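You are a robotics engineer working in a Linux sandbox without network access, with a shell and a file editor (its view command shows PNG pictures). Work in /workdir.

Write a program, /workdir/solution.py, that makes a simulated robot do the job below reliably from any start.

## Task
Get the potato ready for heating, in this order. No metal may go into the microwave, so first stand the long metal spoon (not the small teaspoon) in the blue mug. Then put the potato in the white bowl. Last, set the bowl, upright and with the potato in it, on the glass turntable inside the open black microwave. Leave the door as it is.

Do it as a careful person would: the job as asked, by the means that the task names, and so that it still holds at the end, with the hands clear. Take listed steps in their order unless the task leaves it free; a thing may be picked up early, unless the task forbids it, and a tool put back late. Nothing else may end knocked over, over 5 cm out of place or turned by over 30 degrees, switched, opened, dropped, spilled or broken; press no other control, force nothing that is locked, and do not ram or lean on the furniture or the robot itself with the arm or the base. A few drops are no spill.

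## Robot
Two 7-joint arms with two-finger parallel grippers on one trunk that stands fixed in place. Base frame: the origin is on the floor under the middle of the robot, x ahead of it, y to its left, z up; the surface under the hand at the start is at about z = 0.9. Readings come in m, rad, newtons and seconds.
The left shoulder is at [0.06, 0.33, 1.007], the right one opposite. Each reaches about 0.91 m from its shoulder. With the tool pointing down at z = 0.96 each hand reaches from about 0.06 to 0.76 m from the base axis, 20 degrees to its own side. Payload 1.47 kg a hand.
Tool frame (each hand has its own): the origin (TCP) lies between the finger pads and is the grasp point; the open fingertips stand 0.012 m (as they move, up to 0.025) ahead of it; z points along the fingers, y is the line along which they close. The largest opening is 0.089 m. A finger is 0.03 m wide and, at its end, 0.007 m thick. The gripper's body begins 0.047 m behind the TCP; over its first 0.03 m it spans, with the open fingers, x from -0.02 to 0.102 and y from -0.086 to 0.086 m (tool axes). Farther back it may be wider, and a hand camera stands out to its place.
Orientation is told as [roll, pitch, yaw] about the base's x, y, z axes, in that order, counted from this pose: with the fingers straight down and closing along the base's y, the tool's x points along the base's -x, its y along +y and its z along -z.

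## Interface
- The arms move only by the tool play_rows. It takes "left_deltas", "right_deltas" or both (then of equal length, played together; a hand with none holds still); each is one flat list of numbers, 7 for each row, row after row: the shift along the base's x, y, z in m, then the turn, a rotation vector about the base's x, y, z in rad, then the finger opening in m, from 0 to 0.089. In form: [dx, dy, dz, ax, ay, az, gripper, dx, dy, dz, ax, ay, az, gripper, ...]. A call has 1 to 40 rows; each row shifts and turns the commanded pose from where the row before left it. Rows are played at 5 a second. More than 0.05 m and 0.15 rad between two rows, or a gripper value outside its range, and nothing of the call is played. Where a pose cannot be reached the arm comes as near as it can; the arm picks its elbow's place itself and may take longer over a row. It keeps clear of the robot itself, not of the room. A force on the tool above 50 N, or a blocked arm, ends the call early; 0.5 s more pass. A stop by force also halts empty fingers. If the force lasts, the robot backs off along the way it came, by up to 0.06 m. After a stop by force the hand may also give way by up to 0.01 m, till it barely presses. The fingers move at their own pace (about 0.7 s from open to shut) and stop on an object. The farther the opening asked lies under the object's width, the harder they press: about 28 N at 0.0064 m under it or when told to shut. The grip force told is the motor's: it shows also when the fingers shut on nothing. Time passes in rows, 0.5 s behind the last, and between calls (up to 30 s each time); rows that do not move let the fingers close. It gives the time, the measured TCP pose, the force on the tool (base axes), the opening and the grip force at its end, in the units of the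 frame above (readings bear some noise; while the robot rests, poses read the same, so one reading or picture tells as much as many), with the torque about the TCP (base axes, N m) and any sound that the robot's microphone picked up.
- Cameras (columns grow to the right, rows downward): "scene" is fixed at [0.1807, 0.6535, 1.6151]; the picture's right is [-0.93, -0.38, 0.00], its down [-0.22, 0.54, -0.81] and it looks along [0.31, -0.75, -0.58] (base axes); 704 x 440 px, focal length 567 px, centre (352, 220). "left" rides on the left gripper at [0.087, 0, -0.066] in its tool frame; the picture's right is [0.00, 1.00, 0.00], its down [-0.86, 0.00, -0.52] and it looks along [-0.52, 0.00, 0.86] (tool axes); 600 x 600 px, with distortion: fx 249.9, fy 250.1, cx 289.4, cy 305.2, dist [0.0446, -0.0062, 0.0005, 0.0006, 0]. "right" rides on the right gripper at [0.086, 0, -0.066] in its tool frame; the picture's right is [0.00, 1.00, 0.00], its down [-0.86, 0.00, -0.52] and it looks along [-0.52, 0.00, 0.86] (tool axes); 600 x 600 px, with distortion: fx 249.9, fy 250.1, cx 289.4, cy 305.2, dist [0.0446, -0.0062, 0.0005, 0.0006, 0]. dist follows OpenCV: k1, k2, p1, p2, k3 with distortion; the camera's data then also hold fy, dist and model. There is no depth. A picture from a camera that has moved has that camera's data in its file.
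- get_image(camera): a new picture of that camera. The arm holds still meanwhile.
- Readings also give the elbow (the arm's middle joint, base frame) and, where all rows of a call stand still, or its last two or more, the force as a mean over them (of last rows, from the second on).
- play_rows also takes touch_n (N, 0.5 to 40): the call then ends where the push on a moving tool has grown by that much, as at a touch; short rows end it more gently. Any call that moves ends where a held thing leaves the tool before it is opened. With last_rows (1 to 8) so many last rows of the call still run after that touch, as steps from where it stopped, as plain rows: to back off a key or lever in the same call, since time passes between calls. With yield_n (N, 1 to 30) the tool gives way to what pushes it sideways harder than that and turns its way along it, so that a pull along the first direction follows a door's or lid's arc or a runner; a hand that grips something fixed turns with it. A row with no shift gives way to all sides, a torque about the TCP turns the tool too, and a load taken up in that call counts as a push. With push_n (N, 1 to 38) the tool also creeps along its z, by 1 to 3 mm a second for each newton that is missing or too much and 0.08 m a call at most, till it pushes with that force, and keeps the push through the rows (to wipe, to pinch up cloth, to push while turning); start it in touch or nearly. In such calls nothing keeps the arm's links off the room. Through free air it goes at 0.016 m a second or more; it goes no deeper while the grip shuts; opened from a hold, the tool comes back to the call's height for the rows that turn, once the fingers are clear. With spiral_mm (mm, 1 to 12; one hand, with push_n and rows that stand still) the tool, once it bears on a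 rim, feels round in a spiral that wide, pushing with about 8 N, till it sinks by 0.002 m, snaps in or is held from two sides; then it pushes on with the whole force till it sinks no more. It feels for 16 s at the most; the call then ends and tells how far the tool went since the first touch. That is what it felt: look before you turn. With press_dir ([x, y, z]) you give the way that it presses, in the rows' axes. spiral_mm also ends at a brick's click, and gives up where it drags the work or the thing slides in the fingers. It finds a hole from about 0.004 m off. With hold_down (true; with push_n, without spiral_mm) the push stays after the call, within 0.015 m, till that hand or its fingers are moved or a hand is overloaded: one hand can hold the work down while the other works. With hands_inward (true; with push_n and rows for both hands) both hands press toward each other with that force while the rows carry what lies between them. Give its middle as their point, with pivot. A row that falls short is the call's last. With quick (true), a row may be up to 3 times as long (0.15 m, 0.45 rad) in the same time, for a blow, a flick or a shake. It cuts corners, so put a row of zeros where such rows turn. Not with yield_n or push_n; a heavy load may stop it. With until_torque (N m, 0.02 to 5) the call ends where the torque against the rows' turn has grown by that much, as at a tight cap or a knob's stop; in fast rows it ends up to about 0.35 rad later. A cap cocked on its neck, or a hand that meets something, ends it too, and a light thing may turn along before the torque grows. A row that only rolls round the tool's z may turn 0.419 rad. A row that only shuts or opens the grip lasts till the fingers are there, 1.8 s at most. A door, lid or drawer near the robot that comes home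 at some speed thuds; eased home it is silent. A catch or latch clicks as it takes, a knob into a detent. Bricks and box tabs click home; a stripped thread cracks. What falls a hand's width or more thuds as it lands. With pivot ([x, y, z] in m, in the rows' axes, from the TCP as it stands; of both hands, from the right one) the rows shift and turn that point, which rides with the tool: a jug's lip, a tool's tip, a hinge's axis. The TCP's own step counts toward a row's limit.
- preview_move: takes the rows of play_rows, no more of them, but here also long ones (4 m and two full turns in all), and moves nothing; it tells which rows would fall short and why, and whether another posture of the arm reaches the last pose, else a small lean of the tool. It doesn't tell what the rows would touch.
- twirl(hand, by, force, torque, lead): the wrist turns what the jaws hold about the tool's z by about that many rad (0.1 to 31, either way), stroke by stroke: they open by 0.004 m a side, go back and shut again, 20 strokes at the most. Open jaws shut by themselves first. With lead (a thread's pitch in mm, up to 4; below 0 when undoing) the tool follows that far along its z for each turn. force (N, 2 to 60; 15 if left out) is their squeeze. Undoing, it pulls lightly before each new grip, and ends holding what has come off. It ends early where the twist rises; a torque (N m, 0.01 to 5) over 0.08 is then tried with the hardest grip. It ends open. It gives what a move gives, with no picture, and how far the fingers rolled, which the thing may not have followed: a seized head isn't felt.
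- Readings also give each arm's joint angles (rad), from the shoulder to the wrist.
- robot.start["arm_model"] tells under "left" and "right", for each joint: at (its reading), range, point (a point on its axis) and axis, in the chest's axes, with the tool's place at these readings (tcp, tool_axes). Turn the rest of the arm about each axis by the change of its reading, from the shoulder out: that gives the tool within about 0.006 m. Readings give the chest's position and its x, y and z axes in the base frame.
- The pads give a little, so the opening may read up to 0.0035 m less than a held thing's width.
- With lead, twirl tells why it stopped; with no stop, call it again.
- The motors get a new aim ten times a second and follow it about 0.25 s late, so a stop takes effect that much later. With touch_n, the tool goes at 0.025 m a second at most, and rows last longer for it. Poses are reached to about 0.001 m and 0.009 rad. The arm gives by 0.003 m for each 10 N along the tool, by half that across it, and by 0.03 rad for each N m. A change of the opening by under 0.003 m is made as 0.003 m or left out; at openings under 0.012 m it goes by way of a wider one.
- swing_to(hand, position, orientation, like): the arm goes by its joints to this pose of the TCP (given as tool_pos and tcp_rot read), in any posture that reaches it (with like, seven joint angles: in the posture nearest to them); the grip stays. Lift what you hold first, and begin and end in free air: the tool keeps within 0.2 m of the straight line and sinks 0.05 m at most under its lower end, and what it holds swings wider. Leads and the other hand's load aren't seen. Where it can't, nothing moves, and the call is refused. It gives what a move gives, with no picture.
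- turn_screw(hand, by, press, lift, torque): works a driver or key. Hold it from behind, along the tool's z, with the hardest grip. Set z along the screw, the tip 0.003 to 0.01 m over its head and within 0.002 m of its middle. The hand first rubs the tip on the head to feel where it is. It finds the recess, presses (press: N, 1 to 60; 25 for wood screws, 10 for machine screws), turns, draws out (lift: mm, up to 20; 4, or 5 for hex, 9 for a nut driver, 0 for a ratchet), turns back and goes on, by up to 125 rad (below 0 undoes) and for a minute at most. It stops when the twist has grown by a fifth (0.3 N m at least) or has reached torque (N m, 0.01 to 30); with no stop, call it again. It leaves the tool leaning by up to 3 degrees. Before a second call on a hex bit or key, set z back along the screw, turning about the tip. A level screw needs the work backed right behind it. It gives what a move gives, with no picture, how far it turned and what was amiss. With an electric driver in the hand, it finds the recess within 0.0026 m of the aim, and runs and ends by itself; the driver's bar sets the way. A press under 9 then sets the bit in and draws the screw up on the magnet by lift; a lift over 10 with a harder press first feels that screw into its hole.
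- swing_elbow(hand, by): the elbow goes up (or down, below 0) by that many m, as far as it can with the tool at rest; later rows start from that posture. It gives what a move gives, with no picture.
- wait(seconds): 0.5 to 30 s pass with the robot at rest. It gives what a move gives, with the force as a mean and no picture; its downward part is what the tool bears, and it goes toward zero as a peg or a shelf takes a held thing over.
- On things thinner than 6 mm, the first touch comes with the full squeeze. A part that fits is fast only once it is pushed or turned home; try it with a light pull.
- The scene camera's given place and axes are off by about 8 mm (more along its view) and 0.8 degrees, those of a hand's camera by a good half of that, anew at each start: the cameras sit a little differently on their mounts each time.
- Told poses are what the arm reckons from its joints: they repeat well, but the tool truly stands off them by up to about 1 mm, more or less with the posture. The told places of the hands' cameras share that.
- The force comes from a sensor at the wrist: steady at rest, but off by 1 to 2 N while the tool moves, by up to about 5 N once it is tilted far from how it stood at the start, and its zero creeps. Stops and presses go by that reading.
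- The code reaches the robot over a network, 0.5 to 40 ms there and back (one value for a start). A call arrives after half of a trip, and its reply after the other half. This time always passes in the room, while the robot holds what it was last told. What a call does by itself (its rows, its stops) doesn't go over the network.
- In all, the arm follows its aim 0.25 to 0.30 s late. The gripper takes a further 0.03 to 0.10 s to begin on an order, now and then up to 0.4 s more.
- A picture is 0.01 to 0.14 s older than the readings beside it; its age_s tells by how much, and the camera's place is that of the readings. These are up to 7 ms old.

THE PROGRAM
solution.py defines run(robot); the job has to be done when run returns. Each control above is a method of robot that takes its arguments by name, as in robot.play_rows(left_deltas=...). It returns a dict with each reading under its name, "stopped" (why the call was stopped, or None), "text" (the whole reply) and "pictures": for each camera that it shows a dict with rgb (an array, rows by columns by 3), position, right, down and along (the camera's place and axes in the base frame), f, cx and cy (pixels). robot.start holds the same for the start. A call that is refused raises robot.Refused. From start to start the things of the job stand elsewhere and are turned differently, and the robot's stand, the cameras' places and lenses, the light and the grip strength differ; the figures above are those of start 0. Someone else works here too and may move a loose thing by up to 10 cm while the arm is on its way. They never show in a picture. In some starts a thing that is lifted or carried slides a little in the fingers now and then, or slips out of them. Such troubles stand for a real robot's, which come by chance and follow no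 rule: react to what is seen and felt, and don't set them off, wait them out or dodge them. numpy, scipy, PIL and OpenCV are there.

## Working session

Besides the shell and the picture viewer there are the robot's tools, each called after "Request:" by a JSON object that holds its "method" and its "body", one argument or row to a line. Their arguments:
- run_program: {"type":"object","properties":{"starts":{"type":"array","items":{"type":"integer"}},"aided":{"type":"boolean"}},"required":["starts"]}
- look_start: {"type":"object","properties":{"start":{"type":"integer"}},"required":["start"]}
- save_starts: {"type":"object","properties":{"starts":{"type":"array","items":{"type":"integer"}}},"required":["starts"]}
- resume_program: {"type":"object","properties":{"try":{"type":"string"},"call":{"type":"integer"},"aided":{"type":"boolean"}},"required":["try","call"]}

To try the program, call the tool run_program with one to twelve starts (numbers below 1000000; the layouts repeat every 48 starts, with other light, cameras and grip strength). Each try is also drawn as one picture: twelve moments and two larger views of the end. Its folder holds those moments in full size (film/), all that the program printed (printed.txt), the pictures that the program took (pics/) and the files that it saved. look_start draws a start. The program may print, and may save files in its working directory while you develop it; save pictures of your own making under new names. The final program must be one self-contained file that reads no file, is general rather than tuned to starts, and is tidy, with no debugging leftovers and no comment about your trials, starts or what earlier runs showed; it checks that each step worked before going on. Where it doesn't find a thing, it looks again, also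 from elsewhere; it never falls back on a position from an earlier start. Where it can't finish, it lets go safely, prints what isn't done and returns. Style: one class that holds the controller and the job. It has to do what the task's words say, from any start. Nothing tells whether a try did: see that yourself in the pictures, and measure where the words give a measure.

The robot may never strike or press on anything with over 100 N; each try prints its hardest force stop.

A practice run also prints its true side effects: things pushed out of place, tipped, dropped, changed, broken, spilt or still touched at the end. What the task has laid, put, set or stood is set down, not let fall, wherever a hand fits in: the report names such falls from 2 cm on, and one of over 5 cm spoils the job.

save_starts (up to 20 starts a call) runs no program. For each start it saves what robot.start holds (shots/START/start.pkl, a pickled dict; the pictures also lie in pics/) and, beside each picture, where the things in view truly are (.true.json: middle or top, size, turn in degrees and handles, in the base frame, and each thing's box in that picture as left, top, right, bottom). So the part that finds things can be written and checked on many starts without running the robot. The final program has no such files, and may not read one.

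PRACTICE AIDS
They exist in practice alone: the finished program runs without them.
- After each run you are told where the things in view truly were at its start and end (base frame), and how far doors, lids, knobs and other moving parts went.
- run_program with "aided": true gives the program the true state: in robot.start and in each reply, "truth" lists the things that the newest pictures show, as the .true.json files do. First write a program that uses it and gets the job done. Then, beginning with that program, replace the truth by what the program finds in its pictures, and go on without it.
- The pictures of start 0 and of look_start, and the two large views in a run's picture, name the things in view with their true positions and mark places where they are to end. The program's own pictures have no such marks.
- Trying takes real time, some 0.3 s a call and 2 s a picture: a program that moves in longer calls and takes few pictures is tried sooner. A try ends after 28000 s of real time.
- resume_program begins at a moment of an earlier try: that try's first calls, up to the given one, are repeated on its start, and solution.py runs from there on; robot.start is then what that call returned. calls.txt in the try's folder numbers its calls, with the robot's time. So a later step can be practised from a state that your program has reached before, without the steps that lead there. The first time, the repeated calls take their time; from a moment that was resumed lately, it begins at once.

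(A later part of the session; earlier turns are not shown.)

```bash
cd /workdir && wc -l src/*.py solution.py && cat src/a_head.py
```

```text
   250 src/a_head.py
   322 src/b_see.py
   368 src/c_motion.py
   492 src/d_job.py
    67 src/x_aid.py
   143 src/x_dev.py
   174 src/x_dev1.py
    41 src/x_hold.py
    38 src/x_hold2.py
    21 src/x_p3.py
   191 src/x_probe.py
   198 src/x_probe2.py
  1575 solution.py
  3880 total
"""Stand the spoon in the mug, put the potato in the bowl, set the bowl in the microwave.

The right hand does the work; the left hand holds its camera over the counter. Each move is
tried first on a model of the arm and of what the cameras have found.
"""
import itertools
from types import SimpleNamespace as Record

import cv2
import numpy as np
from scipy import ndimage, optimize
from scipy.spatial.transform import Rotation

UP = np.array([0.0, 0.0, 1.0])
HAND_DOWN = np.diag([-1.0, 1.0, -1.0])
WIDE = 0.089
COUNTER = 0.9
ROUNDS = 14  # of looking and doing a step, at the most

# The things, in m. Profiles are (radius, height); the spoon's is (way from the tip, half width, height).
BOWL_RADIUS, BOWL_HEIGHT, BOWL_FLOOR = 0.075, 0.068, 0.009
BOWL_PROFILE = [(0.0325, 0), (0.0505, 0.0195), (0.0612, 0.031), (0.068, 0.043), (0.0725, 0.055), (0.0752, 0.0688)]
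BOWL_WALL = np.array([(0, 0.005), (0.028, 0.005), (0.042, 0.015), (0.053, 0.025), (0.061, 0.037), (0.0665, 0.049),
                      (0.0725, 0.066)])
MUG_RADIUS, MUG_HEIGHT, MUG_FLOOR, MUG_HANDLE = 0.0394, 0.096, 0.008, 0.077
POTATO_HALF = np.array([0.0455, 0.033, 0.0265])
SPOON_PROFILE = np.array([(0, 0, 0), (2, 7, 0), (7, 11.8, 0), (15, 15.9, 0.4), (25, 18.9, 0.6), (35, 19.8, 1), (44, 17.9, 1),
                          (51, 14.3, 1.3), (56, 8.9, 1.4), (60, 2.4, 3.4), (72, 2.1, 7), (85, 2.8, 6.5), (105, 3.4, 5.8),
                          (135, 5.2, -1.3), (165, 6.2, -3.3), (182, 6.6, -1.2), (187, 5.3, -0.3), (189, 0, 0)]) / 1000
SPOON_TIP, SPOON_END = np.array([-0.15, 0, 0]), np.array([0.039, 0, 0])  # from where it is gripped

# Ways for the spoon to lean in the mug: to which side of the hand's heading, how far, and the drawback.
MUG_LEANS = [(0, 30, 0), (45, 22, 0.004), (-45, 22, 0.004), (90, 15, 0.007), (-90, 15, 0.007), (0, 6, 0.008), (180, 10, 0.01)]

# The hand at the bowl's rim: the fingers' pitch and outward lean, the TCP out from and above the bowl's foot,
# the opening, and the hand's heading in the microwave, where the low ceiling leaves little choice.
RIM_PITCH, RIM_FLARE, RIM_OUT, RIM_UP, RIM_OPENING, RIM_ENTRY = 60, 28, 0.0645, 0.051, 0.03, 60

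# The bowl is carried so high over the counter, to a place so far before the turntable's middle.
CARRY, PORCH = 0.025, -0.26

# How far a hand's camera may sit off its told place and axes.
MOUNT_DOUBT = np.array([0.005, 0.005, 0.005, 0.006, 0.006, 0.006])

# The microwave in its own frame: origin under the turntable's middle, x inward, y to the left.
OVEN_FRONT, OVEN_BACK, OVEN_SIDE = -0.144, 0.135, 0.155
OVEN_FLOOR, OVEN_CEILING, TURNTABLE = COUNTER + 0.0476, COUNTER + 0.2485, COUNTER + 0.065
TURNTABLE_RADIUS = 0.125
DOOR_HINGE, DOOR_LENGTH, DOOR_ANGLE = (-0.1555, 0.176), 0.378, 169.5

# Capsules round the right arm's links, all joints at zero, from the shoulder: joint, ends, radius.
LINKS = [(1, (0, 0.07, 0), (0, 0.07, 0.13), 0.056),
         (1, (0, 0.07, 0.13), (0, -0.005, 0.135), 0.056),
         (2, (0, 0, 0.19), (0.052, 0.025, 0.293), 0.055),
         (3, (0.052, -0.068, 0.293), (-0.025, -0.065, 0.37), 0.052),
         (3, (-0.025, -0.065, 0.37), (-0.025, 0.005, 0.38), 0.052),
         (4, (-0.025, 0, 0.44), (-0.025, -0.06, 0.55), 0.043),
         (4, (-0.025, -0.06, 0.55), (-0.025, -0.06, 0.636), 0.047),
         (5, (-0.025, 0.015, 0.636), (-0.101, 0, 0.636), 0.047),
         (6, (-0.101, 0, 0.65), (-0.101, 0, 0.69), 0.040)]


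class Setback(Exception):
    """A step has not worked."""


# ---------------------------------------------------------------- geometry

def norm(v):
    return np.linalg.norm(v, axis=-1)


def unit(v):
    v = np.asarray(v, float)
    return v / norm(v)[..., None]


def turn(axis, degrees):
    """The rotation matrix, or one for each of several angles."""
    return Rotation.from_rotvec(np.multiply.outer(np.radians(degrees), unit(axis))).as_matrix()


def level(degrees):
    """The horizontal unit vector with this heading."""
    return np.array([np.cos(np.radians(degrees)), np.sin(np.radians(degrees)), 0.0])


def heading_of(v):
    return float(np.degrees(np.arctan2(v[1], v[0])))


def at_height(point, z):
    return point * [1, 1, 0] + z * UP


def axes(z, x):
    """The rotation matrix with this z axis and its x axis nearest to x."""
    z = unit(z)
    x = unit(x - z * (z @ x))
    return np.column_stack([x, np.cross(z, x), z])


def hand_axes(heading, tilt=0.0, roll=0.0):
    """Fingers down, tilted toward the heading and rolled to its left; the camera is behind."""
    return turn(UP, heading) @ turn([0, -1, 0], tilt) @ turn([1, 0, 0], roll) @ HAND_DOWN


def heading_at(pose):
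    return heading_of(pose[1][:, 0])


def apart(first, second):
    """The distance between two places, seen from above."""
    return norm(first[..., :2] - second[..., :2])


def raised(pose, by):
    return pose[0] + by * UP, pose[1]


def drawn_back(pose, by):
    return pose[0] - by * pose[1][:, 2], pose[1]


def turn_between(first, second):
    return Rotation.from_matrix(second @ np.swapaxes(first, -1, -2)).as_rotvec()


def placed(points, pose):
    """Points given in the axes of a pose (place, rotation matrix), or of each of several, in the axes outside."""
    place, rotation = pose
    return points @ np.swapaxes(rotation, -1, -2) + (place if place.ndim == 1 else place[:, None])


def joined(outer, inner):
    """A pose that is given in the axes of another, in the axes outside."""
    return placed(inner[0], outer), outer[1] @ inner[1]


def inverse(pose):
    return -pose[0] @ pose[1], pose[1].T


def nudged(pose, twist):
    """The pose after a shift and a turn in its own axes."""
    return joined(pose, (twist[:3], cv2.Rodrigues(twist[3:])[0]))


def in_steps(poses, shift=0.012, angle=0.08):
    """Poses along the straight legs between the given ones, both ends included."""
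    steps = [poses[0]]
    for (p, r), (q, s) in zip(poses, poses[1:]):
        twist = turn_between(r, s)
        count = max(1, int(np.ceil(max(norm(q - p) / shift, norm(twist) / angle))))
        shares = np.arange(1, count + 1) / count
        turns = Rotation.from_rotvec(np.outer(shares, twist)).as_matrix()
        steps += [(p + share * (q - p), t @ r) for share, t in zip(shares, turns)]
    return steps


def ring(radius, count):
    angles = np.linspace(0, 2 * np.pi, count, endpoint=False)
    return radius * np.column_stack([np.cos(angles), np.sin(angles), np.zeros(count)])


def lathe(profile, count):
    return np.vstack([ring(radius, count) + height * UP for radius, height in profile])


def grid(*ranges):
    return np.array(list(itertools.product(*ranges)), float)


def finger_points(opening):
    """Points on the left finger, in tool axes: on its pad, and on the links behind."""
    crank = np.arcsin((opening / 2 - 0.009) / 0.055)
    tip, inner = 0.055 * np.cos(crank) - 0.030, opening / 2
    knuckle = [0.035 + 0.057 * np.sin(crank + 0.42), -0.091 + 0.057 * np.cos(crank + 0.42)]
    pad = np.vstack([grid([-0.016, 0, 0.016], [inner, inner + 0.007], tip - np.linspace(0, 0.038, 5)),
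                     grid([-0.01, 0.01], [inner + 0.014], tip - np.linspace(0.009, 0.04, 4))])
    links = [np.linspace([x * 0.014, inner + 0.014, tip - 0.04], [x * 0.008, *knuckle], 5) for x in (-1, 1)]
    return pad, np.vstack(links + [np.linspace([0, *knuckle], [0, 0.05, -0.085], 3)])


def hand_parts(opening):
    """The convex parts of a hand that its own camera sees."""
    pad, links = finger_points(opening)
    links = np.vstack([links, grid([0.016], [opening / 2], [-0.015]), grid([0.016], [0.01], [-0.05])])
    body = grid([0.029], [-0.035, 0.035], [-0.047]), grid([0.032], [-0.052, 0.052], [-0.055, -0.085])
    return [pad, links, pad * [1, -1, 1], links * [1, -1, 1], np.vstack(body)]


def hand_points(opening):
    """Points on the outside of the hand, in tool axes, at this opening."""
    finger = np.vstack(finger_points(opening))
    body = [grid([-0.02, 0, 0.026], np.linspace(-0.044, 0.044, 5), [-0.047])]
    circle = ring(1, 20)
    for share in np.linspace(0.05, 1, 8):
        x, y, _ = (np.sign(circle) * np.abs(circle) ** (0.35 + 0.3 * share)).T
        x = x * np.where(x > 0, min(0.028 + 0.014 * share, 0.037), 0.021 + 0.016 * share)
        body.append(np.column_stack([x, y * (0.051 - 0.006 * share ** 3), 0 * x - 0.047 - 0.093 * share]))
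    body += [ring(0.038, 14) - z * UP for z in np.linspace(0.155, 0.215, 5)]
    body.append(grid([-0.048], [-0.016, 0, 0.016], np.linspace(-0.12, -0.08, 5)))
    body.append(grid([-0.01, 0.01], [-0.053], [-0.172, -0.15]))
    camera = grid([-0.0135, 0, 0.0135], [-0.014, 0, 0.014], [-0.024, -0.012, 0]) @ axes(
        [-0.517, 0, 0.856], np.array([1.0, 0, 0])).T + [0.087, 0, -0.066]
    strut = np.linspace([0.037, 0, -0.118], [0.087, 0, -0.085], 5)
    return np.vstack([finger, finger * [1, -1, 1], *body, camera, strut])


# ---------------------------------------------------------------- solids, as distance functions

def box(origin, heading, low, high):
    frame, middle, half = turn(UP, heading), np.add(high, low) / 2, np.subtract(high, low) / 2

    def distance(points):
        outside = np.abs((points - origin) @ frame - middle) - half
        return norm(np.maximum(outside, 0)) + np.minimum(outside.max(-1), 0)
    return distance


def cylinder(centre, radius, top):
    def distance(points):
        side, above = norm(points[..., :2] - centre[:2]) - radius, points[..., 2] - top
        return np.hypot(np.maximum(side, 0), np.maximum(above, 0)) + np.minimum(np.maximum(side, above), 0)
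    return distance


def capsule(first, second, radius):
    def distance(points):
        share = np.clip((points - first) @ (second - first) / norm(second - first) ** 2, 0, 1)
        return norm(points - first - share[..., None] * (second - first)) - radius
    return distance


def balls(centres, radii):
    def distance(points):
        squares = (points ** 2).sum(-1)[..., None] - 2 * points @ centres.T + (centres ** 2).sum(-1)
        return (np.sqrt(np.maximum(squares, 0)) - radii).min(-1)
    return distance


def bowl_shell(foot):
    pieces = [capsule(a, b, 0.0025) for a, b in zip(BOWL_WALL, BOWL_WALL[1:])]

    def distance(points):
        section = np.stack([norm(points[..., :2] - foot[:2]), points[..., 2] - foot[2]], -1)
        return np.min([piece(section) for piece in pieces], axis=0)
    return distance
```

```bash
cd /workdir && cat src/b_see.py
```

```text
# ---------------------------------------------------------------- how the things look

def opening_points(margin, count):
    """Points round the microwave's opening, this far outside it."""
    corners = [(OVEN_FRONT, y * (OVEN_SIDE + margin), z) for y, z in (
        (-1, OVEN_FLOOR - margin), (1, OVEN_FLOOR - margin), (1, OVEN_CEILING + margin), (-1, OVEN_CEILING + margin))]
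    return np.vstack([np.linspace(a, b, count, endpoint=False) for a, b in zip(corners, corners[1:] + corners[:1])])


def spoon_points(rows):
    """The edge of the spoon, as far as so many rows of its profile go."""
    side = SPOON_PROFILE[:rows] + SPOON_TIP
    return np.vstack([side[:0:-1] * [1, -1, 1], side])


def potato_points():
    ball = lathe([(np.cos(angle), np.sin(angle)) for angle in np.linspace(-1.4, 1.4, 11)], 24)
    return POTATO_HALF * ball / ((np.abs(ball) ** 2.25).sum(1, keepdims=True)) ** (1 / 2.25)


def shape_of(points, play, slack, needed, convex=True, colour=None, sides=None, sign=None):
    """What a thing is known by.

    points: a cloud whose hull is its outline or, if it is not convex, that outline;
    play: how far a fit may shift and turn it, in its own axes;
    slack: how far its edges may lie off the outline;
    needed: the share of the outline that has to lie on edges;
    colour: what it has more of than the things round it;
    sides: pairs of points, the first on it and the second off it;
    sign: a colour, and points on it that have to show so much of that.
    """
    return Record(points=points, play=np.array(play), slack=slack, needed=needed, convex=convex, colour=colour, sides=sides, sign=sign)


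SHAPES = {
    "oven": shape_of(opening_points(0, 1), (0.02, 0.02, 0.01, 0.01, 0.002, 0.1), 0.002, 0.66, colour="light",
                     sides=(opening_points(-0.011, 10), opening_points(0.011, 10))),
    "bowl": shape_of(lathe(BOWL_PROFILE, 48), (0.02, 0.02, 0, 0, 0, 0), 0.0015, 0.62, colour="white",
                     sides=(ring(0.067, 32) + BOWL_HEIGHT * UP, ring(0.084, 32) + BOWL_HEIGHT * UP)),
    "held bowl": shape_of(lathe(BOWL_PROFILE, 72), (0.01, 0.01, 0.01, 0.15, 0.15, 0), 0.0008, 0.48),
    "rim": shape_of(ring(0.0745, 48) + BOWL_HEIGHT * UP, (0.02, 0.02, 0.002, 0.03, 0.03, 0), 0.0015, 0.55),
    "mug": shape_of(lathe([(0.0375, 0.003), (MUG_RADIUS, MUG_HEIGHT)], 36), (0.02, 0.02, 0, 0, 0, 0), 0.0015, 0.56,
                    sides=(ring(0.034, 24) + MUG_HEIGHT * UP, ring(0.047, 24) + MUG_HEIGHT * UP),
                    sign=("blue", lathe([(0.039, 0.02), (0.039, 0.07), (0.055, 0.07)], 32), 0.02)),
    "potato": shape_of(potato_points(), (0.02, 0.02, 0, 0, 0, 0.5), 0.004, 0.66, colour="yellow",
                       sides=(ring(0.7, 20) * POTATO_HALF, ring(1.35, 20) * POTATO_HALF),
                       sign=("yellow", lathe([(0.01, 0.015), (0.02, 0.01)], 12), 0.25)),
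    "spoon": shape_of(spoon_points(18), (0.006, 0.006, 0.002, 0.1, 0.03, 0.06), 0.0012, 0.55, convex=False),
    "held spoon": shape_of(spoon_points(11), (0.008, 0.002, 0.008, 0.08, 0.1, 0.03), 0.0006, 0.36, convex=False),
}


# ---------------------------------------------------------------- pictures

def view_of(picture, mount, hidden):
    """A hand camera's picture freed of distortion, with maps of its colours, of its edges and of what is not hidden."""
    focal, centre = np.array([picture["f"], picture["fy"]]), np.array([picture["cx"], picture["cy"]])
    lens = np.vstack([np.column_stack([np.diag(focal), centre]), UP])
    maps = cv2.initUndistortRectifyMap(lens, np.array(picture["dist"]), None, lens, picture["rgb"].shape[1::-1], cv2.CV_32FC1)
    rgb = cv2.remap(picture["rgb"].astype(np.float32), *maps, cv2.INTER_LINEAR, borderMode=cv2.BORDER_REPLICATE)
    rgb = cv2.GaussianBlur(rgb, (0, 0), 0.6)
    frame = Rotation.from_matrix(np.column_stack([picture[name] for name in ("right", "down", "along")])).as_matrix()
    view = Record(rgb=rgb, colours=colours_of(rgb), grain=grain_of(rgb), focal=focal, centre=centre, mount=mount,
                  pose=(np.array(picture["position"]), frame), blocks=[])
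    clear = cv2.remap(np.ones(rgb.shape[:2], np.uint8), *maps, cv2.INTER_NEAREST)
    for part in hidden:
        cv2.fillConvexPoly(clear, cv2.convexHull(np.clip(project(view, part), -3000, 3000).astype(np.int32)), 0)
    view.clear = cv2.erode(clear, np.ones((9, 9)), borderValue=0)
    return view


def colours_of(rgb):
    logs = np.log(cv2.GaussianBlur(rgb, (0, 0), 1.0) + 8)
    light = logs.mean(-1)
    tint = logs - light[..., None]
    cast = np.median(tint, axis=(0, 1)) * np.clip((5.6 - light[..., None]) / 0.45, 0, 1)  # highlights lose the cast
    red, green, blue = np.moveaxis(tint - cast, -1, 0)
    yellow = np.clip((np.minimum((red + green) / 2, red) - blue - 0.1) / 0.25, 0, 1)
    blue = np.clip((blue - red - 0.15) / 0.5, 0, 1)
    return {"light": light, "blue": blue, "yellow": yellow, "white": light - blue - 0.5 * yellow}


def grain_of(rgb):
    """At each pixel the direction across its edge, as a vector of twice the angle; clear edges have length 1."""
    across, down = (cv2.Sobel(np.sqrt(rgb + 20), cv2.CV_32F, *order) / 8 for order in ((1, 0), (0, 1)))
    grain = np.dstack([(across ** 2 - down ** 2).sum(-1), 2 * (across * down).sum(-1)])
    return grain / ((across ** 2 + down ** 2).sum(-1)[..., None] + 0.05)


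def doubled(directions):
    across, down = np.moveaxis(directions, -1, 0)
    return np.stack([across ** 2 - down ** 2, 2 * across * down], -1)


def eye(view):
    """The camera's pose, with the error of its mount allowed for."""
    return nudged(view.pose, view.mount)


def project(view, points):
    local = placed(points, inverse(eye(view)))
    return local[..., :2] / np.maximum(local[..., 2:], 0.002) * view.focal + view.centre


def pixels_for(view, length, place):
    """How many pixels this length takes up at this place."""
    return length * view.focal[0] / max(placed(place, inverse(eye(view)))[2], 0.08)


def sample(image, pixels):
    flat = np.clip(pixels, -1000, 2000).astype(np.float32).reshape(-1, pixels.shape[-2], 2)
    return cv2.remap(image, flat, None, cv2.INTER_LINEAR).reshape(pixels.shape[:-1] + image.shape[2:])


def blank_out(view, loop, width):
    """Make the view blind to the edges along this loop of points."""
    band = np.zeros(view.clear.shape, np.uint8)
    cv2.polylines(band, [np.clip(project(view, loop), -3000, 3000).round().astype(np.int32)], True, 1,
                  int(2 + pixels_for(view, width, loop.mean(0))))
    view.grain[band > 0] = 0


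def in_sight(view, points, name):
    """Which of these points of the named thing the camera sees."""
    seen = sample(view.clear, project(view, points)) > 0
    rays = points + np.linspace(0.03, 0.85, 30)[:, None, None] * (eye(view)[0] - points)
    for other, solid in view.blocks:
        if other != name:
            seen &= solid(rays).min(0) > 0
    return seen


# ---------------------------------------------------------------- finding a shape in pictures

def likeness(view, shape, poses):
    """How well the shape matches the picture at each of many poses, roughly."""
    if shape.sides is None:
        stations = np.linspace(0, len(shape.points) - 1, 40)
        path = np.column_stack([np.interp(stations, np.arange(len(shape.points)), values) for values in shape.points.T])
        ends = project(view, placed(path, poses))
        middles, legs = (ends[:, 1:] + ends[:, :-1]) / 2, np.diff(ends, axis=1)
        grain = sample(cv2.GaussianBlur(view.grain, (0, 0), max(1, pixels_for(view, 0.001, poses[0].mean(0)))), middles)
        match = -(grain * doubled(unit(legs + 1e-9))).sum(-1) * sample(view.clear, middles)
        weights = np.sqrt(norm(np.diff(path, axis=0)))
        return match @ weights / weights.sum()
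    inner, outer = (project(view, placed(side, poses)) for side in shape.sides)
    shade = view.colours[shape.colour or "light"]
    match = np.clip(sample(shade, inner) - sample(shade, outer), -0.6, 0.6) * sample(view.clear, inner) * sample(view.clear, outer)
    return match.mean(1)


def signs(view, shape, poses):
    """How fully the thing's telling colour shows at a pose, or at each of many: from 0 to 1."""
    if shape.sign is None:
        return 1.0
    colour, points, needed = shape.sign
    return np.minimum(sample(view.colours[colour] * view.clear, project(view, placed(points, poses))).mean(-1) / needed, 1)


def outline(view, shape, pose, count=64):
    """Evenly spread places on the outline of a shape, as points in its own axes, and their outward normals in the picture."""
    cloud = placed(shape.points, pose)
    pixels, rays = project(view, cloud), unit(cloud - eye(view)[0])
    first = cv2.convexHull(pixels.astype(np.float32), returnPoints=False).ravel() if shape.convex else np.arange(len(cloud))
    second = np.roll(first, -1)
    area = np.sum(pixels[first, 0] * pixels[second, 1] - pixels[first, 1] * pixels[second, 0])
    way = np.append(0, np.cumsum(norm(rays[second] - rays[first]) + 1e-9))
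    legs, shares = np.divmod(np.interp((np.arange(count) + 0.5) / count * way[-1], way, np.arange(len(way))), 1)
    first, second = first[legs.astype(int)], second[legs.astype(int)]
    points = shape.points[first] + shares[:, None] * (shape.points[second] - shape.points[first])
    return points, unit(pixels[second] - pixels[first] + 1e-9)[:, ::-1] * [1, -1] * (1 if area > 0 else -1)


def edges(view, name, pose, reach):
    """The likeliest edge within reach of each place on a thing's outline, and how clear it is (0 to 1)."""
    shape = SHAPES[name]
    points, normals = outline(view, shape, pose)
    pixels, seen = project(view, placed(points, pose)), in_sight(view, placed(points, pose), name)
    reach = np.clip(round(pixels_for(view, reach, placed(points.mean(0), pose))), 2, 20)
    offsets = np.arange(-reach - 3, reach + 3.1, 0.5)
    lines = pixels[:, None] + offsets[:, None] * normals[:, None]
    rgb = np.mean([sample(view.rgb, lines + side * normals[:, None, ::-1] * [1, -1]) for side in (-1, 0, 1)], axis=0)
    change = norm(rgb[:, 8:-4] - rgb[:, 4:-8]) / np.sqrt(rgb[:, 6:-6].mean(-1) + 20)
    facing = (unit(sample(view.grain, lines[:, 6:-6]) + 1e-9) * doubled(normals)[:, None]).sum(-1)
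    peaks = change * (change >= ndimage.maximum_filter1d(change, 3)) * np.clip(4 * facing - 2.5, 0, 1)
    if shape.colour:
        shade = sample(view.colours[shape.colour], lines)
        peaks *= np.clip((shade[:, :-12] - shade[:, 12:]) / 0.25, 0, 1)
    offsets = offsets[6:-6]
    best = np.argmax(np.sqrt(peaks) * np.exp(-0.5 * (offsets / reach) ** 2), axis=1)
    near = change ** 2 * (np.abs(offsets - offsets[best, None]) < 1.1) + 1e-9
    strength = peaks[np.arange(len(best)), best] ** 2
    return Record(view=view, points=points, normals=normals, seen=seen, reach=reach, weights=seen * strength / (strength + 0.7),
                  pixels=pixels + (near @ offsets / near.sum(1))[:, None] * normals)


def misses(found, pose):
    """By how many pixels the outline of a thing at this pose misses the edges found."""
    return ((project(found.view, placed(found.points, pose)) - found.pixels) * found.normals).sum(1)


def fitted(views, name, start):
    """Fit a shape to the edges near this pose. Tell how much of its outline is in sight, and what share of that lies on edges."""
    shape = SHAPES[name]
    play, steps = shape.play, np.zeros(6)
    for reach in (0.012, 0.006, 0.003, 0.003):
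        found = [edges(view, name, nudged(start, play * steps), reach) for view in views]
        for _ in range(3):
            trials = [nudged(start, play * (steps + step)) for step in np.vstack([np.zeros(6), 1e-3 * np.eye(6)])]
            errors = np.array([np.concatenate([misses(part, pose) for part in found]) for pose in trials])
            scales = np.concatenate([np.full(len(part.seen), part.reach / 3) for part in found])
            weights = np.concatenate([part.weights for part in found]) / (1 + (errors[0] / scales) ** 2)
            slopes = (errors[1:] - errors[0]) * 1e3
            steps -= np.linalg.solve(slopes * weights @ slopes.T + 6 * np.eye(6), slopes * weights @ errors[0] + 6 * steps)
    pose = nudged(start, play * steps)
    hits = [part.weights / (1 + (misses(part, pose) / max(1.2, pixels_for(part.view, shape.slack, pose[0]))) ** 4) for part in found]
    seen, matched = sum(part.seen.mean() for part in found), sum(part.mean() for part in hits)
    share = max(signs(view, shape, pose) for view in views) * matched / (seen + 0.05)
    return Record(pose=pose, edges=found, seen=seen, share=share)


def search(views, name, poses, count=5):
    """Fit the shape from the few most promising of many poses."""
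    shape, scores = SHAPES[name], []
    for first in range(0, len(poses[0]), 8000):
        part = poses[0][first:first + 8000], poses[1][first:first + 8000]
        scores.append(sum(likeness(view, shape, part) for view in views) * np.max([signs(view, shape, part) for view in views], axis=0))
    scores, corners, fits = np.concatenate(scores), placed(shape.points[[0, len(shape.points) // 2]], poses), []
    for _ in range(count):
        best = np.argmax(scores)
        if scores[best] > 0.03:
            fits.append(fitted(views, name, (poses[0][best], poses[1][best])))
        scores[norm(corners - corners[best]).max(1) < 0.015] = 0
    return fits


def floor_grid(xs, ys, step, z):
    return grid(np.arange(*xs, step), np.arange(*ys, step), [z])


def upright_poses(places, headings=(0,)):
    return np.repeat(places, len(headings), axis=0), turn(UP, np.tile(np.array(headings, float), len(places)))


def mug_handle(views, foot):
    """The heading of the mug's handle: that which best explains the blue beside the mug."""
    angles, poses = np.radians(np.arange(-60, 61, 15)), upright_poses(foot[None], range(0, 360, 4))
    loop = np.column_stack([0.045 + 0.027 * np.cos(angles), 0 * angles, 0.052 + 0.028 * np.sin(angles)])
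    scores = 0
    for view in views:
        beside = view.clear.copy()
        body = project(view, foot + SHAPES["mug"].points * [1.1, 1.1, 1])
        cv2.fillConvexPoly(beside, cv2.convexHull(np.clip(body, -3000, 3000).astype(np.int32)), 0)
        scores += sample(beside * (cv2.dilate(view.colours["blue"], np.ones((3, 3))) - 0.4), project(view, placed(loop, poses))).sum(1)
    return 4 * np.argmax(scores)


def spoon_at(tips, headings, slopes, rolls=0):
    """The poses of a spoon with its tip at these places and its handle rising toward these headings."""
    turns = turn(UP, headings) @ turn([0, -1, 0], slopes) @ turn([1, 0, 0], rolls)
    return tips - turns @ SPOON_TIP, turns


def spoon_in_bowl(foot):
    """The ways for the spoon to lie with its head in the bowl and its handle on the rim."""
    along, across, headings = grid(np.arange(-0.051, 0, 0.006), np.arange(-0.02, 0.021, 0.004), np.arange(0, 360, 2)).T
    heights = 0.008 + np.interp(np.hypot(along, across), *BOWL_WALL.T)
    slopes = np.degrees(np.arctan2(BOWL_HEIGHT + 0.002 - heights, np.sqrt(0.0735 ** 2 - across ** 2) - along))
    return spoon_at(foot + (turn(UP, headings) @ np.column_stack([along, across, heights])[..., None])[..., 0], headings, slopes)


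def spoon_in_mug(foot):
    """The ways for the spoon to lean in the mug."""
    across, headings, slopes, rolls = grid([-0.012, 0, 0.012], np.arange(0, 360, 2), range(52, 71, 3), range(0, 360, 60)).T
    along = 0.034 - (MUG_HEIGHT - MUG_FLOOR) / np.tan(np.radians(slopes))
    tips = np.column_stack([along, across, 0 * along + MUG_FLOOR])
    return spoon_at(foot + (turn(UP, headings) @ tips[..., None])[..., 0], headings, slopes, rolls)


def handle_likeness(view, mug, poses):
    """At each of many poses of the spoon: how much of its handle would show, and how much shows as a thin rod."""
    ways = np.append(np.linspace(0.075, 0.183, 16), [0.203, 0.21, 0.217])
    path = np.column_stack([ways, 0 * ways, np.interp(ways, *SPOON_PROFILE.T[::2])]) + SPOON_TIP
    middles = project(view, placed(path, poses))
    length, width = middles[:, 15] - middles[:, 0], 1.5 + pixels_for(view, 0.008, poses[0].mean(0))
    shade = np.sqrt(view.rgb + 20)
    own, left, right = (sample(shade, middles + side * width * unit(length)[:, None, ::-1] * [1, -1]) for side in (0, 1, -1))
    ridge = np.maximum(((own - left) * (own - right)).sum(-1), 0)
    clear = view.clear * (1 - view.colours["blue"])
    rim = project(view, mug + lathe([(MUG_RADIUS - 0.002, MUG_HEIGHT)], 36))
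    cv2.polylines(clear, [np.round(rim).astype(np.int32)], True, 0, int(width))
    shown = sample(clear, middles) * np.minimum(norm(length) / 50, 1)[:, None] / 16
    return shown[:, :16].sum(1), (shown * ridge / (ridge + 0.6)) @ np.where(ways < 0.19, 1, -1.5)


def slid_poses(tool, held):
    """The ways for a thing to have slid between the pads from this pose in the hand."""
    table = grid(np.arange(-0.012, 0.04, 0.003), np.arange(-0.003, 0.004, 0.0015), np.arange(-0.012, 0.025, 0.004), np.arange(-50, 21, 1.5))
    turns = turn([0, 1, 0], table[:, 3])
    shifts = (turns @ held[1] @ (table[:, :3] * [-1, 1, -1])[..., None])[..., 0]
    return joined(tool, (held[0] + shifts, turns @ held[1]))


def sagged_poses(tool, held):
    """The ways for the bowl to have sagged between the fingers from this pose in the hand."""
    grip, poses = inverse(held)[0], []
    for tilt, pivot, drop in grid([0, 7, 14, 21], [-8, 0, 8], [0, 0.007, 0.014]):
        sag = turn(np.cross(grip, UP), tilt) @ turn(at_height(grip, 0), pivot)
        poses.append(joined(joined(tool, held), (grip - sag @ grip - drop * UP, sag)))
    return poses


def potato_shows(view, foot):
    """Whether there is something much yellower in the bowl than its far wall, which a low camera sees above it."""
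    ahead = foot - eye(view)[0]
    ahead = foot, turn(UP, heading_of(ahead))
    warmth = np.log((view.rgb[..., 0] + 8) / (view.rgb[..., 2] + 8))
    inside, wall = (sample(warmth, project(view, placed(points, ahead))) for points in (
        grid(np.linspace(-0.01, 0.03, 5), np.linspace(-0.03, 0.03, 7), [0.055]), lathe([(0.07, 0.062)], 48)[np.arange(-8, 9)]))
    return np.percentile(inside, 70) - np.median(wall) > 0.3
```

```bash
cd /workdir && cat src/c_motion.py
```

```text
# ---------------------------------------------------------------- the controller and the job

class PotatoJob:
    def __init__(self, robot):
        self.robot = robot
        self.state = robot.start
        self.random = np.random.default_rng(0)
        self.arms = {hand: self.arm_at_zero(hand) for hand in ("left", "right")}
        self.opening = {"left": WIDE, "right": WIDE}
        self.mounts = {hand: np.zeros(6) for hand in self.arms}
        self.at = {}  # the poses of the things, as last seen
        self.handle = 0  # the heading of the mug's handle
        self.spoon_in = None  # "bowl", "mug" or "counter"
        self.bowl_left = False  # whether the bowl has been carried up to the microwave
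        self.held = None  # what the right hand holds
        self.sightings = []  # fits from which the cameras' mounts are worked out, until something is touched
        self.first_reach = self.reach_to_the_right()

    # ------------------------------------------------------------ arm model

    def arm_at_zero(self, hand):
        """The arm's joint axes, tool and link spheres with all joints at zero."""
        model = self.robot.start["arm_model"][hand]
        chest = np.array(self.robot.start["chest position"])
        arm = Record(points=np.array(model["point"]) + chest, axes=unit(model["axis"]),
                     tcp=np.array(model["tcp"]) + chest, limits=np.array(model["range"]),
                     tool=Rotation.from_matrix(np.array(model["tool_axes"]).T).as_matrix())
        zero = self.forward(arm, -np.array([model["at"]]))
        arm.points, arm.axes, arm.tcp, arm.tool = zero.points[0], zero.axes[0], zero.tcp[0], zero.tool[0]
        mirror = np.array([1, -1 if hand == "left" else 1, 1])
        arm.centres = arm.points[0] + mirror * np.vstack([np.linspace(a, b, 4) for _, a, b, _ in LINKS])
        arm.joint_of = np.repeat([link[0] for link in LINKS], 4)
        arm.radii = np.repeat([link[3] for link in LINKS], 4)
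        return arm

    @staticmethod
    def forward(arm, postures):
        """Forward kinematics for many postures at once."""
        count = len(postures)
        own = Rotation.from_rotvec((postures[:, :, None] * arm.axes).reshape(-1, 3)).as_matrix()
        own = own.reshape(count, 7, 3, 3)
        turns, shifts = np.empty((count, 7, 3, 3)), np.empty((count, 7, 3))
        total, shift = np.eye(3), np.zeros(3)
        for joint, point in enumerate(arm.points):
            shift = shift + total @ point
            total = total @ own[:, joint]
            shift = shift - total @ point
            turns[:, joint], shifts[:, joint] = total, shift
        return Record(turns=turns, shifts=shifts, tcp=total @ arm.tcp + shift, tool=total @ arm.tool,
                      points=np.einsum("njab,jb->nja", turns, arm.points) + shifts,
                      axes=np.einsum("njab,jb->nja", turns, arm.axes))

    @staticmethod
    def jacobian(chain):
        levers = np.cross(chain.axes, chain.tcp[:, None] - chain.points)
        return np.concatenate([levers, 0.3 * chain.axes], axis=2).transpose(0, 2, 1)

    def solve(self, hand, postures, pose, rounds):
        """Bring each posture to the pose by least joint motion, as the arm does; tell which got there."""
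        arm = self.arms[hand]
        for left in range(rounds, -1, -1):
            chain = self.forward(arm, postures)
            error = np.hstack([pose[0] - chain.tcp, 0.3 * turn_between(chain.tool, pose[1])])
            if not left or norm(error).max() < 2e-4:
                break
            jacobian = self.jacobian(chain)
            across = jacobian.transpose(0, 2, 1)
            step = (across @ np.linalg.solve(jacobian @ across + 1e-4 * np.eye(6), error[..., None]))[..., 0]
            step *= np.minimum(1, 0.35 / (np.abs(step).max(1, keepdims=True) + 1e-9))
            postures = np.clip(postures + step, *arm.limits.T)
        return postures, norm(error) < 0.001

    def postures_for(self, hand, pose):
        seeds = grid([-1.4, -0.7, 0, 0.7, 1.4], [0.2], [-1.2, -0.4, 0.4, 1.2], [1.7], [0], [1.4], [-2, 0, 2])
        postures, reached = self.solve(hand, np.vstack([self.joints(hand), seeds]), pose, 40)
        return postures[reached]

    def link_centres(self, hand, chain):
        arm = self.arms[hand]
        turns, shifts = chain.turns[:, arm.joint_of], chain.shifts[:, arm.joint_of]
        return np.einsum("nkab,kb->nka", turns, arm.centres) + shifts

    def reach_to_the_right(self):
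        arm = self.arms["right"]
        centres = self.link_centres("right", self.forward(arm, self.joints("right")[None]))[0]
        return (centres[:, 1] - arm.radii).min()

    # ------------------------------------------------------------ room model

    def in_oven(self, x, y, z=0.0):
        return placed(np.array([x, y, z]), self.at["oven"])

    def inward(self):
        return heading_at(self.at["oven"])

    def solids(self, hand, ignore=()):
        """What the arm has to keep clear of, but for the things named in ignore."""
        origin = np.zeros(3)
        other = "left" if hand == "right" else "right"
        chain = self.forward(self.arms[other], self.joints(other)[None])
        spots = np.array([[0, -0.05, -0.015], [0, 0.05, -0.015], [0, -0.045, -0.07], [0, 0.045, -0.07],
                          [0.075, 0, -0.08], [0, 0, -0.12]]) @ chain.tool[0].T + chain.tcp[0]
        found = {"post": cylinder(np.array([-0.1, 0.0]), 0.09, 2.0),
                 "other arm": balls(np.vstack([self.link_centres(other, chain)[0], spots]),
                                    np.append(self.arms[other].radii, [0.05] * len(spots)) + 0.015)}
        if "oven" not in self.at:
            found["unseen"] = box(origin, 0, (0.3, -2, 0), (2, 2, COUNTER + 0.255))
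            found["unseen far"] = box(origin, 0, (0.62, -2, 0), (2, 2, 3))
            found["wall"] = lambda points: points[..., 1] - min(self.first_reach - 0.008, -0.48)
        else:
            found.update(self.oven_solids())
        if self.spoon_in is None:
            found["unseen low"] = box(origin, 0, (0.17, -0.45, 0), (0.7, 0.3, COUNTER + 0.12))
        for name, pose in self.at.items():
            if name == "bowl":
                found[name] = bowl_shell(pose[0])
            elif name == "mug":
                found[name] = cylinder(pose[0], MUG_RADIUS, COUNTER + MUG_HEIGHT)
                found["mug handle"] = box(pose[0], self.handle, (0, -0.014, 0), (MUG_HANDLE, 0.014, 0.085))
            elif name == "potato":
                found[name] = capsule(*placed(grid([-0.0165, 0.0165], [0], [0]), pose), 0.031)
            elif name == "spoon":
                found[name] = capsule(placed(SPOON_TIP, pose), placed(SPOON_END, pose), 0.018 if self.spoon_in == "mug" else 0.008)
        return {name: solid for name, solid in found.items() if name not in ignore}

    def oven_solids(self):
        """The microwave with its door, the counter, and the side wall that its back corner stands at."""
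        place = (self.in_oven(0, 0), self.inward())
        top = COUNTER + 0.275
        corner = self.in_oven(0.14, -0.285)
        hinge = (self.in_oven(*DOOR_HINGE), self.inward() + DOOR_ANGLE)
        return {"counter": box(np.zeros(3), 0, (0.17, -2, 0), (2, 2, COUNTER)),
                "wall": lambda points: points[..., 1] - corner[1],
                "oven floor": box(*place, (OVEN_FRONT, -0.3, 0), (0.2, 0.18, OVEN_FLOOR)),
                "oven roof": box(*place, (OVEN_FRONT, -0.3, OVEN_CEILING - 0.005), (0.2, 0.18, top + 0.1)),
                "oven left": box(*place, (OVEN_FRONT, OVEN_SIDE - 0.004, 0), (0.2, 0.18, top)),
                "oven right": box(*place, (OVEN_FRONT, -0.3, 0), (0.2, -OVEN_SIDE, top)),
                "oven back": box(*place, (OVEN_BACK, -0.3, 0), (0.2, 0.18, top)),
                "panel": box(*place, (OVEN_FRONT - 0.039, -0.3, 0), (0, -0.18, top)),
                "corner": box(at_height(corner, 0), 0, (-0.43, 0, 0), (0, 0.1, COUNTER + 0.17)),
                "turntable": cylinder(place[0], TURNTABLE_RADIUS, TURNTABLE + 0.007),
                "door": box(*hinge, (0, -0.025, 0), (DOOR_LENGTH, 0.017, top)),
                "latch": box(*hinge, (DOOR_LENGTH - 0.035, 0, COUNTER + 0.05), (DOOR_LENGTH, 0.032, top - 0.04))}

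    @staticmethod
    def gaps(solids, points, radii=0.0):
        """For each set of points (second-last axis), the least distance to any of the solids."""
        low, high = points.min(-2), points.max(-2)
        middle, spread = (low + high) / 2, norm(high - low) / 2 + np.max(radii)
        least = np.full(len(points), 0.05)
        for solid in solids.values():
            near = solid(middle) - spread < least
            if near.any():
                least[near] = np.minimum(least[near], (solid(points[near]) - radii).min(-1))
        return least

    def outline(self, hand="right"):
        """Points on the hand and on what it holds, in tool axes."""
        points = hand_points(self.state[hand + "_opening"])
        return points if hand == "left" or self.held is None else np.vstack([points, placed(self.held.points, self.held.pose)])

    def tool_gap(self, points, poses, ignore=(), hand="right"):
        """The least room that these points, given in tool axes, have on the way through the poses."""
        steps = in_steps(poses)
        places, turns = np.array([p for p, _ in steps]), np.array([r for _, r in steps])
        return self.gaps(self.solids(hand, ignore), points @ turns.transpose(0, 2, 1) + places[:, None]).min()

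    def arm_gaps(self, hand, postures, solids, with_hand=False):
        """For each posture the least room of the links, against the solids, the arm itself and its stops."""
        arm = self.arms[hand]
        chain = self.forward(arm, postures)
        centres = self.link_centres(hand, chain)
        least = self.gaps(solids, centres, arm.radii)
        points = self.outline(hand) @ chain.tool.transpose(0, 2, 1) + chain.tcp[:, None]
        if with_hand:
            least = np.minimum(least, self.gaps(solids, points))
        inner, outer = arm.joint_of <= 2, np.flatnonzero(arm.joint_of >= 4)[4:]
        wrist = norm(centres[:, outer, None] - centres[:, None, inner]) - arm.radii[outer, None] - arm.radii[inner]
        lens = chain.tool @ [0.09, 0, -0.08] + chain.tcp
        own = norm(centres[:, arm.joint_of <= 4] - lens[:, None]) - arm.radii[arm.joint_of <= 4] - 0.025
        base = cylinder(arm.points[0], 0.065, arm.points[0][2] + 0.05)
        stops = np.minimum(postures - arm.limits[:, 0], arm.limits[:, 1] - postures).min(1)
        stretch = postures[:, 3] - 0.45
        return np.min([least, 0.07 * stops, 0.07 * stretch, wrist.min((1, 2)), own.min(1), base(points[:, ::6]).min(1),
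                       (base(centres[:, outer]) - arm.radii[outer]).min(1)], axis=0)

    def path_gaps(self, hand, postures, poses, ends=None):
        """For each starting posture, the links' least room on the way through the poses.

        It is -1 if the arm falls short, or arrives in none of the postures given as ends.
        """
        solids = self.solids(hand)
        least, alive = np.full(len(postures), 0.05), np.arange(len(postures))
        for pose in in_steps(poses, 0.025, 0.12):
            following, reached = self.solve(hand, postures, pose, 4)
            reached &= np.abs(following - postures).max(1) < 0.4
            room = np.where(reached, self.arm_gaps(hand, following, solids), -1)
            least[alive] = np.minimum(least[alive], room)
            postures, alive = following[room > 0], alive[room > 0]
            if not len(alive):
                return least
        if ends is not None:
            least[alive[~(norm(postures[:, None] - ends) < 0.2).any(1)]] = -1
        return least

    def best_posture(self, hand, poses, ends=None):
        """The posture at the first pose from which the arm follows the others best, with its merit; or None."""
        postures = self.postures_for(hand, poses[0])
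        room = self.path_gaps(hand, postures, poses, ends) if len(postures) else np.zeros(0)
        postures, room = postures[room > 0.01], room[room > 0.01]
        if not len(postures):
            return None
        merit = np.minimum(room, 0.025) - 0.001 * norm(postures - self.joints(hand)) - 0.002 * norm(postures[:, [0, 1, 2, 4]])
        return Record(joints=postures[np.argmax(merit)], merit=merit.max())

    def elbow_walks(self, hand, start, room):
        """Each row of postures that leads on from this one with the tool at rest and the links clear."""
        arm, solids = self.arms[hand], self.solids(hand)
        chain = self.forward(arm, start[None])
        walks = [[start]]
        for sign in (1, -1):
            walk, way = [start], None
            for _ in range(36):
                idle = np.linalg.svd(self.jacobian(self.forward(arm, walk[-1][None]))[0])[2][-1]
                way = idle * (sign if way is None else np.sign(idle @ way))
                following, reached = self.solve(hand, (walk[-1] + 0.15 * way)[None], (chain.tcp[0], chain.tool[0]), 4)
                if not reached[0] or self.arm_gaps(hand, following, solids)[0] < room:
                    break
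                walk = walk + [following[0]]
                walks.append(walk)
        return walks

    def postures_before(self, poses):
        """The right arm's postures at the first pose from which a turn of the elbow lets it follow the others."""
        postures, found = self.postures_for("right", poses[0]), np.zeros((0, 7))
        for posture in postures[self.path_gaps("right", postures, poses) > 0.01] if len(postures) else ():
            if not (norm(found - posture) < 0.2).any():
                found = np.vstack([found] + [walk[-1] for walk in self.elbow_walks("right", posture, 0.012)])
        return found

    # ------------------------------------------------------------ moving

    def joints(self, hand):
        return np.array(self.state[hand + "_joint angles"])

    def pose(self, hand="right"):
        turned = Rotation.from_euler("xyz", self.state[hand + "_tcp_rot"]).as_matrix()
        return np.array(self.state[hand + "_tool_pos"]), turned @ HAND_DOWN

    def joint_route(self, hand, goal):
        """Postures that lead to the goal through free air, or None."""
        solids, start = self.solids(hand), self.joints(hand)
        arm = self.arms[hand]
        needed = min(0.015, self.arm_gaps(hand, np.array([start, goal]), solids, True).min() - 0.002)

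        def free(first, second):
            line = np.linspace(first, second, int(np.abs(second - first).max() / 0.04) + 2)
            return all(self.arm_gaps(hand, part, solids, True).min() > needed for part in (line[::6], line))

        def higher(posture, by):
            chain = self.forward(arm, posture[None])
            return self.solve(hand, posture[None], (chain.tcp[0] + by * UP, chain.tool[0]), 12)[0][0]

        if free(start, goal):
            return [goal]
        ends = [(start, goal)] + [(higher(start, by), higher(goal, by)) for by in (0.06, 0.12, 0.2)]
        ends = [(a, b) for a, b in ends if free(start, a) and free(b, goal)]
        for spread in np.linspace(0, 0.8, 40):
            for first, last in ends:
                middle = np.clip((first + last) / 2 + self.random.normal(0, spread, 7), *(0.95 * arm.limits.T))
                if free(first, middle) and free(middle, last):
                    return [first, middle, last, goal]
        return None

    def travel(self, hand, route):
        """Go through these postures, the tool by rows and the elbow by swings with the tool at rest."""
        route = [self.joints(hand)] + list(route)
        line = np.vstack([np.linspace(a, b, int(np.abs(b - a).max() / 0.1) + 2)[1:] for a, b in zip(route, route[1:])])
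        chain = self.forward(self.arms[hand], line)
        posture, poses = route[0], []
        for index, goal in enumerate(line):
            poses.append((chain.tcp[index], chain.tool[index]))
            posture = self.solve(hand, posture[None], poses[-1], 4)[0][0]
            if self.astray(hand, posture, goal) > 1 or index == len(line) - 1:
                self.follow(poses, 0.24, hand)
                if self.astray(hand, self.joints(hand), goal) > 0.5:
                    self.set_elbow(hand, goal)
                posture, poses = self.joints(hand), []
                if self.astray(hand, posture, goal) > 1.5:
                    return False
        return True

    def astray(self, hand, posture, goal):
        """How far two postures differ; 1 is as much as a planned way has room for."""
        centres = self.link_centres(hand, self.forward(self.arms[hand], np.array([posture, goal])))
        return max(norm(centres[0] - centres[1]).max() / 0.018, np.abs(posture - goal).max() / 0.4)

    def set_elbow(self, hand, posture):
        try:
            self.take(self.robot.swing_to(hand=hand, position=self.state[hand + "_tool_pos"],
                                          orientation=self.state[hand + "_tcp_rot"], like=posture.tolist()))
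        except self.robot.Refused:
            pass

    def go_to(self, poses, hand="right", ends=None):
        """Bring the hand through free air to the first pose, in a posture that can follow the others."""
        if hand == "right":
            self.back_off()
        for _ in range(3):
            here, outline = self.pose(hand), self.outline(hand)
            needed = min(0.015, *(self.tool_gap(outline, [end], hand=hand) - 0.002 for end in (here, poses[0])))
            if self.tool_gap(outline, [here, poses[0]], hand=hand) > needed and self.room_for(poses, hand, ends) > 0.012:
                return self.follow(poses[:1], 0.12, hand)
            goal = self.best_posture(hand, poses, ends)
            route = None if goal is None else self.joint_route(hand, goal.joints)
            if route is None:
                return False
            if self.travel(hand, route) and self.room_for(poses, hand, ends) > 0.005:
                return True
        return False

    def back_off(self):
        """If the right hand is close to something, draw it away by the freest of a few straight ways; a load only rises."""
        (p, r), outline = self.pose(), self.outline()
        if "oven" in self.at and self.tool_gap(outline, [(p, r)]) < 0.005:
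            ways = [0.11 * UP] if self.held else 0.08 * unit([-r[:, 2], UP - r[:, 2], UP, -level(self.inward())])
            way = max(ways, key=lambda way: self.tool_gap(outline, [(p + 0.3 * way, r), (p + way, r)]))
            self.follow([(p + way, r)], touch_n=8)

    def free_the_elbow(self, poses):
        """Turn the right elbow, with the tool at rest, to where the arm follows the poses best; tell if it can."""
        walks = self.elbow_walks("right", self.joints("right"), 0.008)
        room = self.path_gaps("right", np.array([walk[-1] for walk in walks]), [self.pose()] + list(poses))
        best = np.argmax(np.minimum(room, 0.015) - 0.0002 * np.array([len(walk) for walk in walks]))
        for posture in walks[best][:0:-3][::-1]:
            self.set_elbow("right", posture)
        return self.room_for(poses) > 0.004

    def room_for(self, poses, hand="right", ends=None):
        return self.path_gaps(hand, self.joints(hand)[None], [self.pose(hand)] + list(poses), ends)[0]

    def take(self, reply, feeling=False):
        """Keep a move's readings. A stop is a setback, but for a touch that was felt for."""
        self.state = reply
        if self.held and ("left the tool" in (reply["stopped"] or "") or reply["right_opening"] < self.held.width / 2):
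            name, self.held = self.held.name, None
            raise Setback(f"the {name} has slipped out of the fingers")
        if reply["stopped"] and not feeling:
            raise Setback(reply["stopped"])

    def play(self, hand, rows, **options):
        self.take(self.robot.play_rows(**{hand + "_deltas": np.ravel(rows).tolist()}, **options), "touch_n" in options)
        return not self.state["stopped"]

    def follow(self, poses, speed=0.12, hand="right", **options):
        """Move the hand along straight legs through the poses; tell whether no touch ended it."""
        steps = in_steps([self.pose(hand)] + list(poses), speed / 5, min(0.14, 1.2 * speed))
        rows = [[*(q - p), *turn_between(r, s), self.opening[hand]] for (p, r), (q, s) in zip(steps, steps[1:])]
        return all(self.play(hand, rows[first:first + 40], **options) for first in range(0, len(rows), 40))

    def set_fingers(self, opening, rows=1):
        """Bring the right fingers to this opening, over so many rows; give the opening that they reach."""
        values = np.linspace(min(self.state["right_opening"], WIDE), opening, rows + 1)[1:]
        self.opening["right"] = opening
        self.play("right", [[0] * 6 + [max(0.0, value)] for value in [*values, opening, opening]])
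        return self.state["right_opening"]
```

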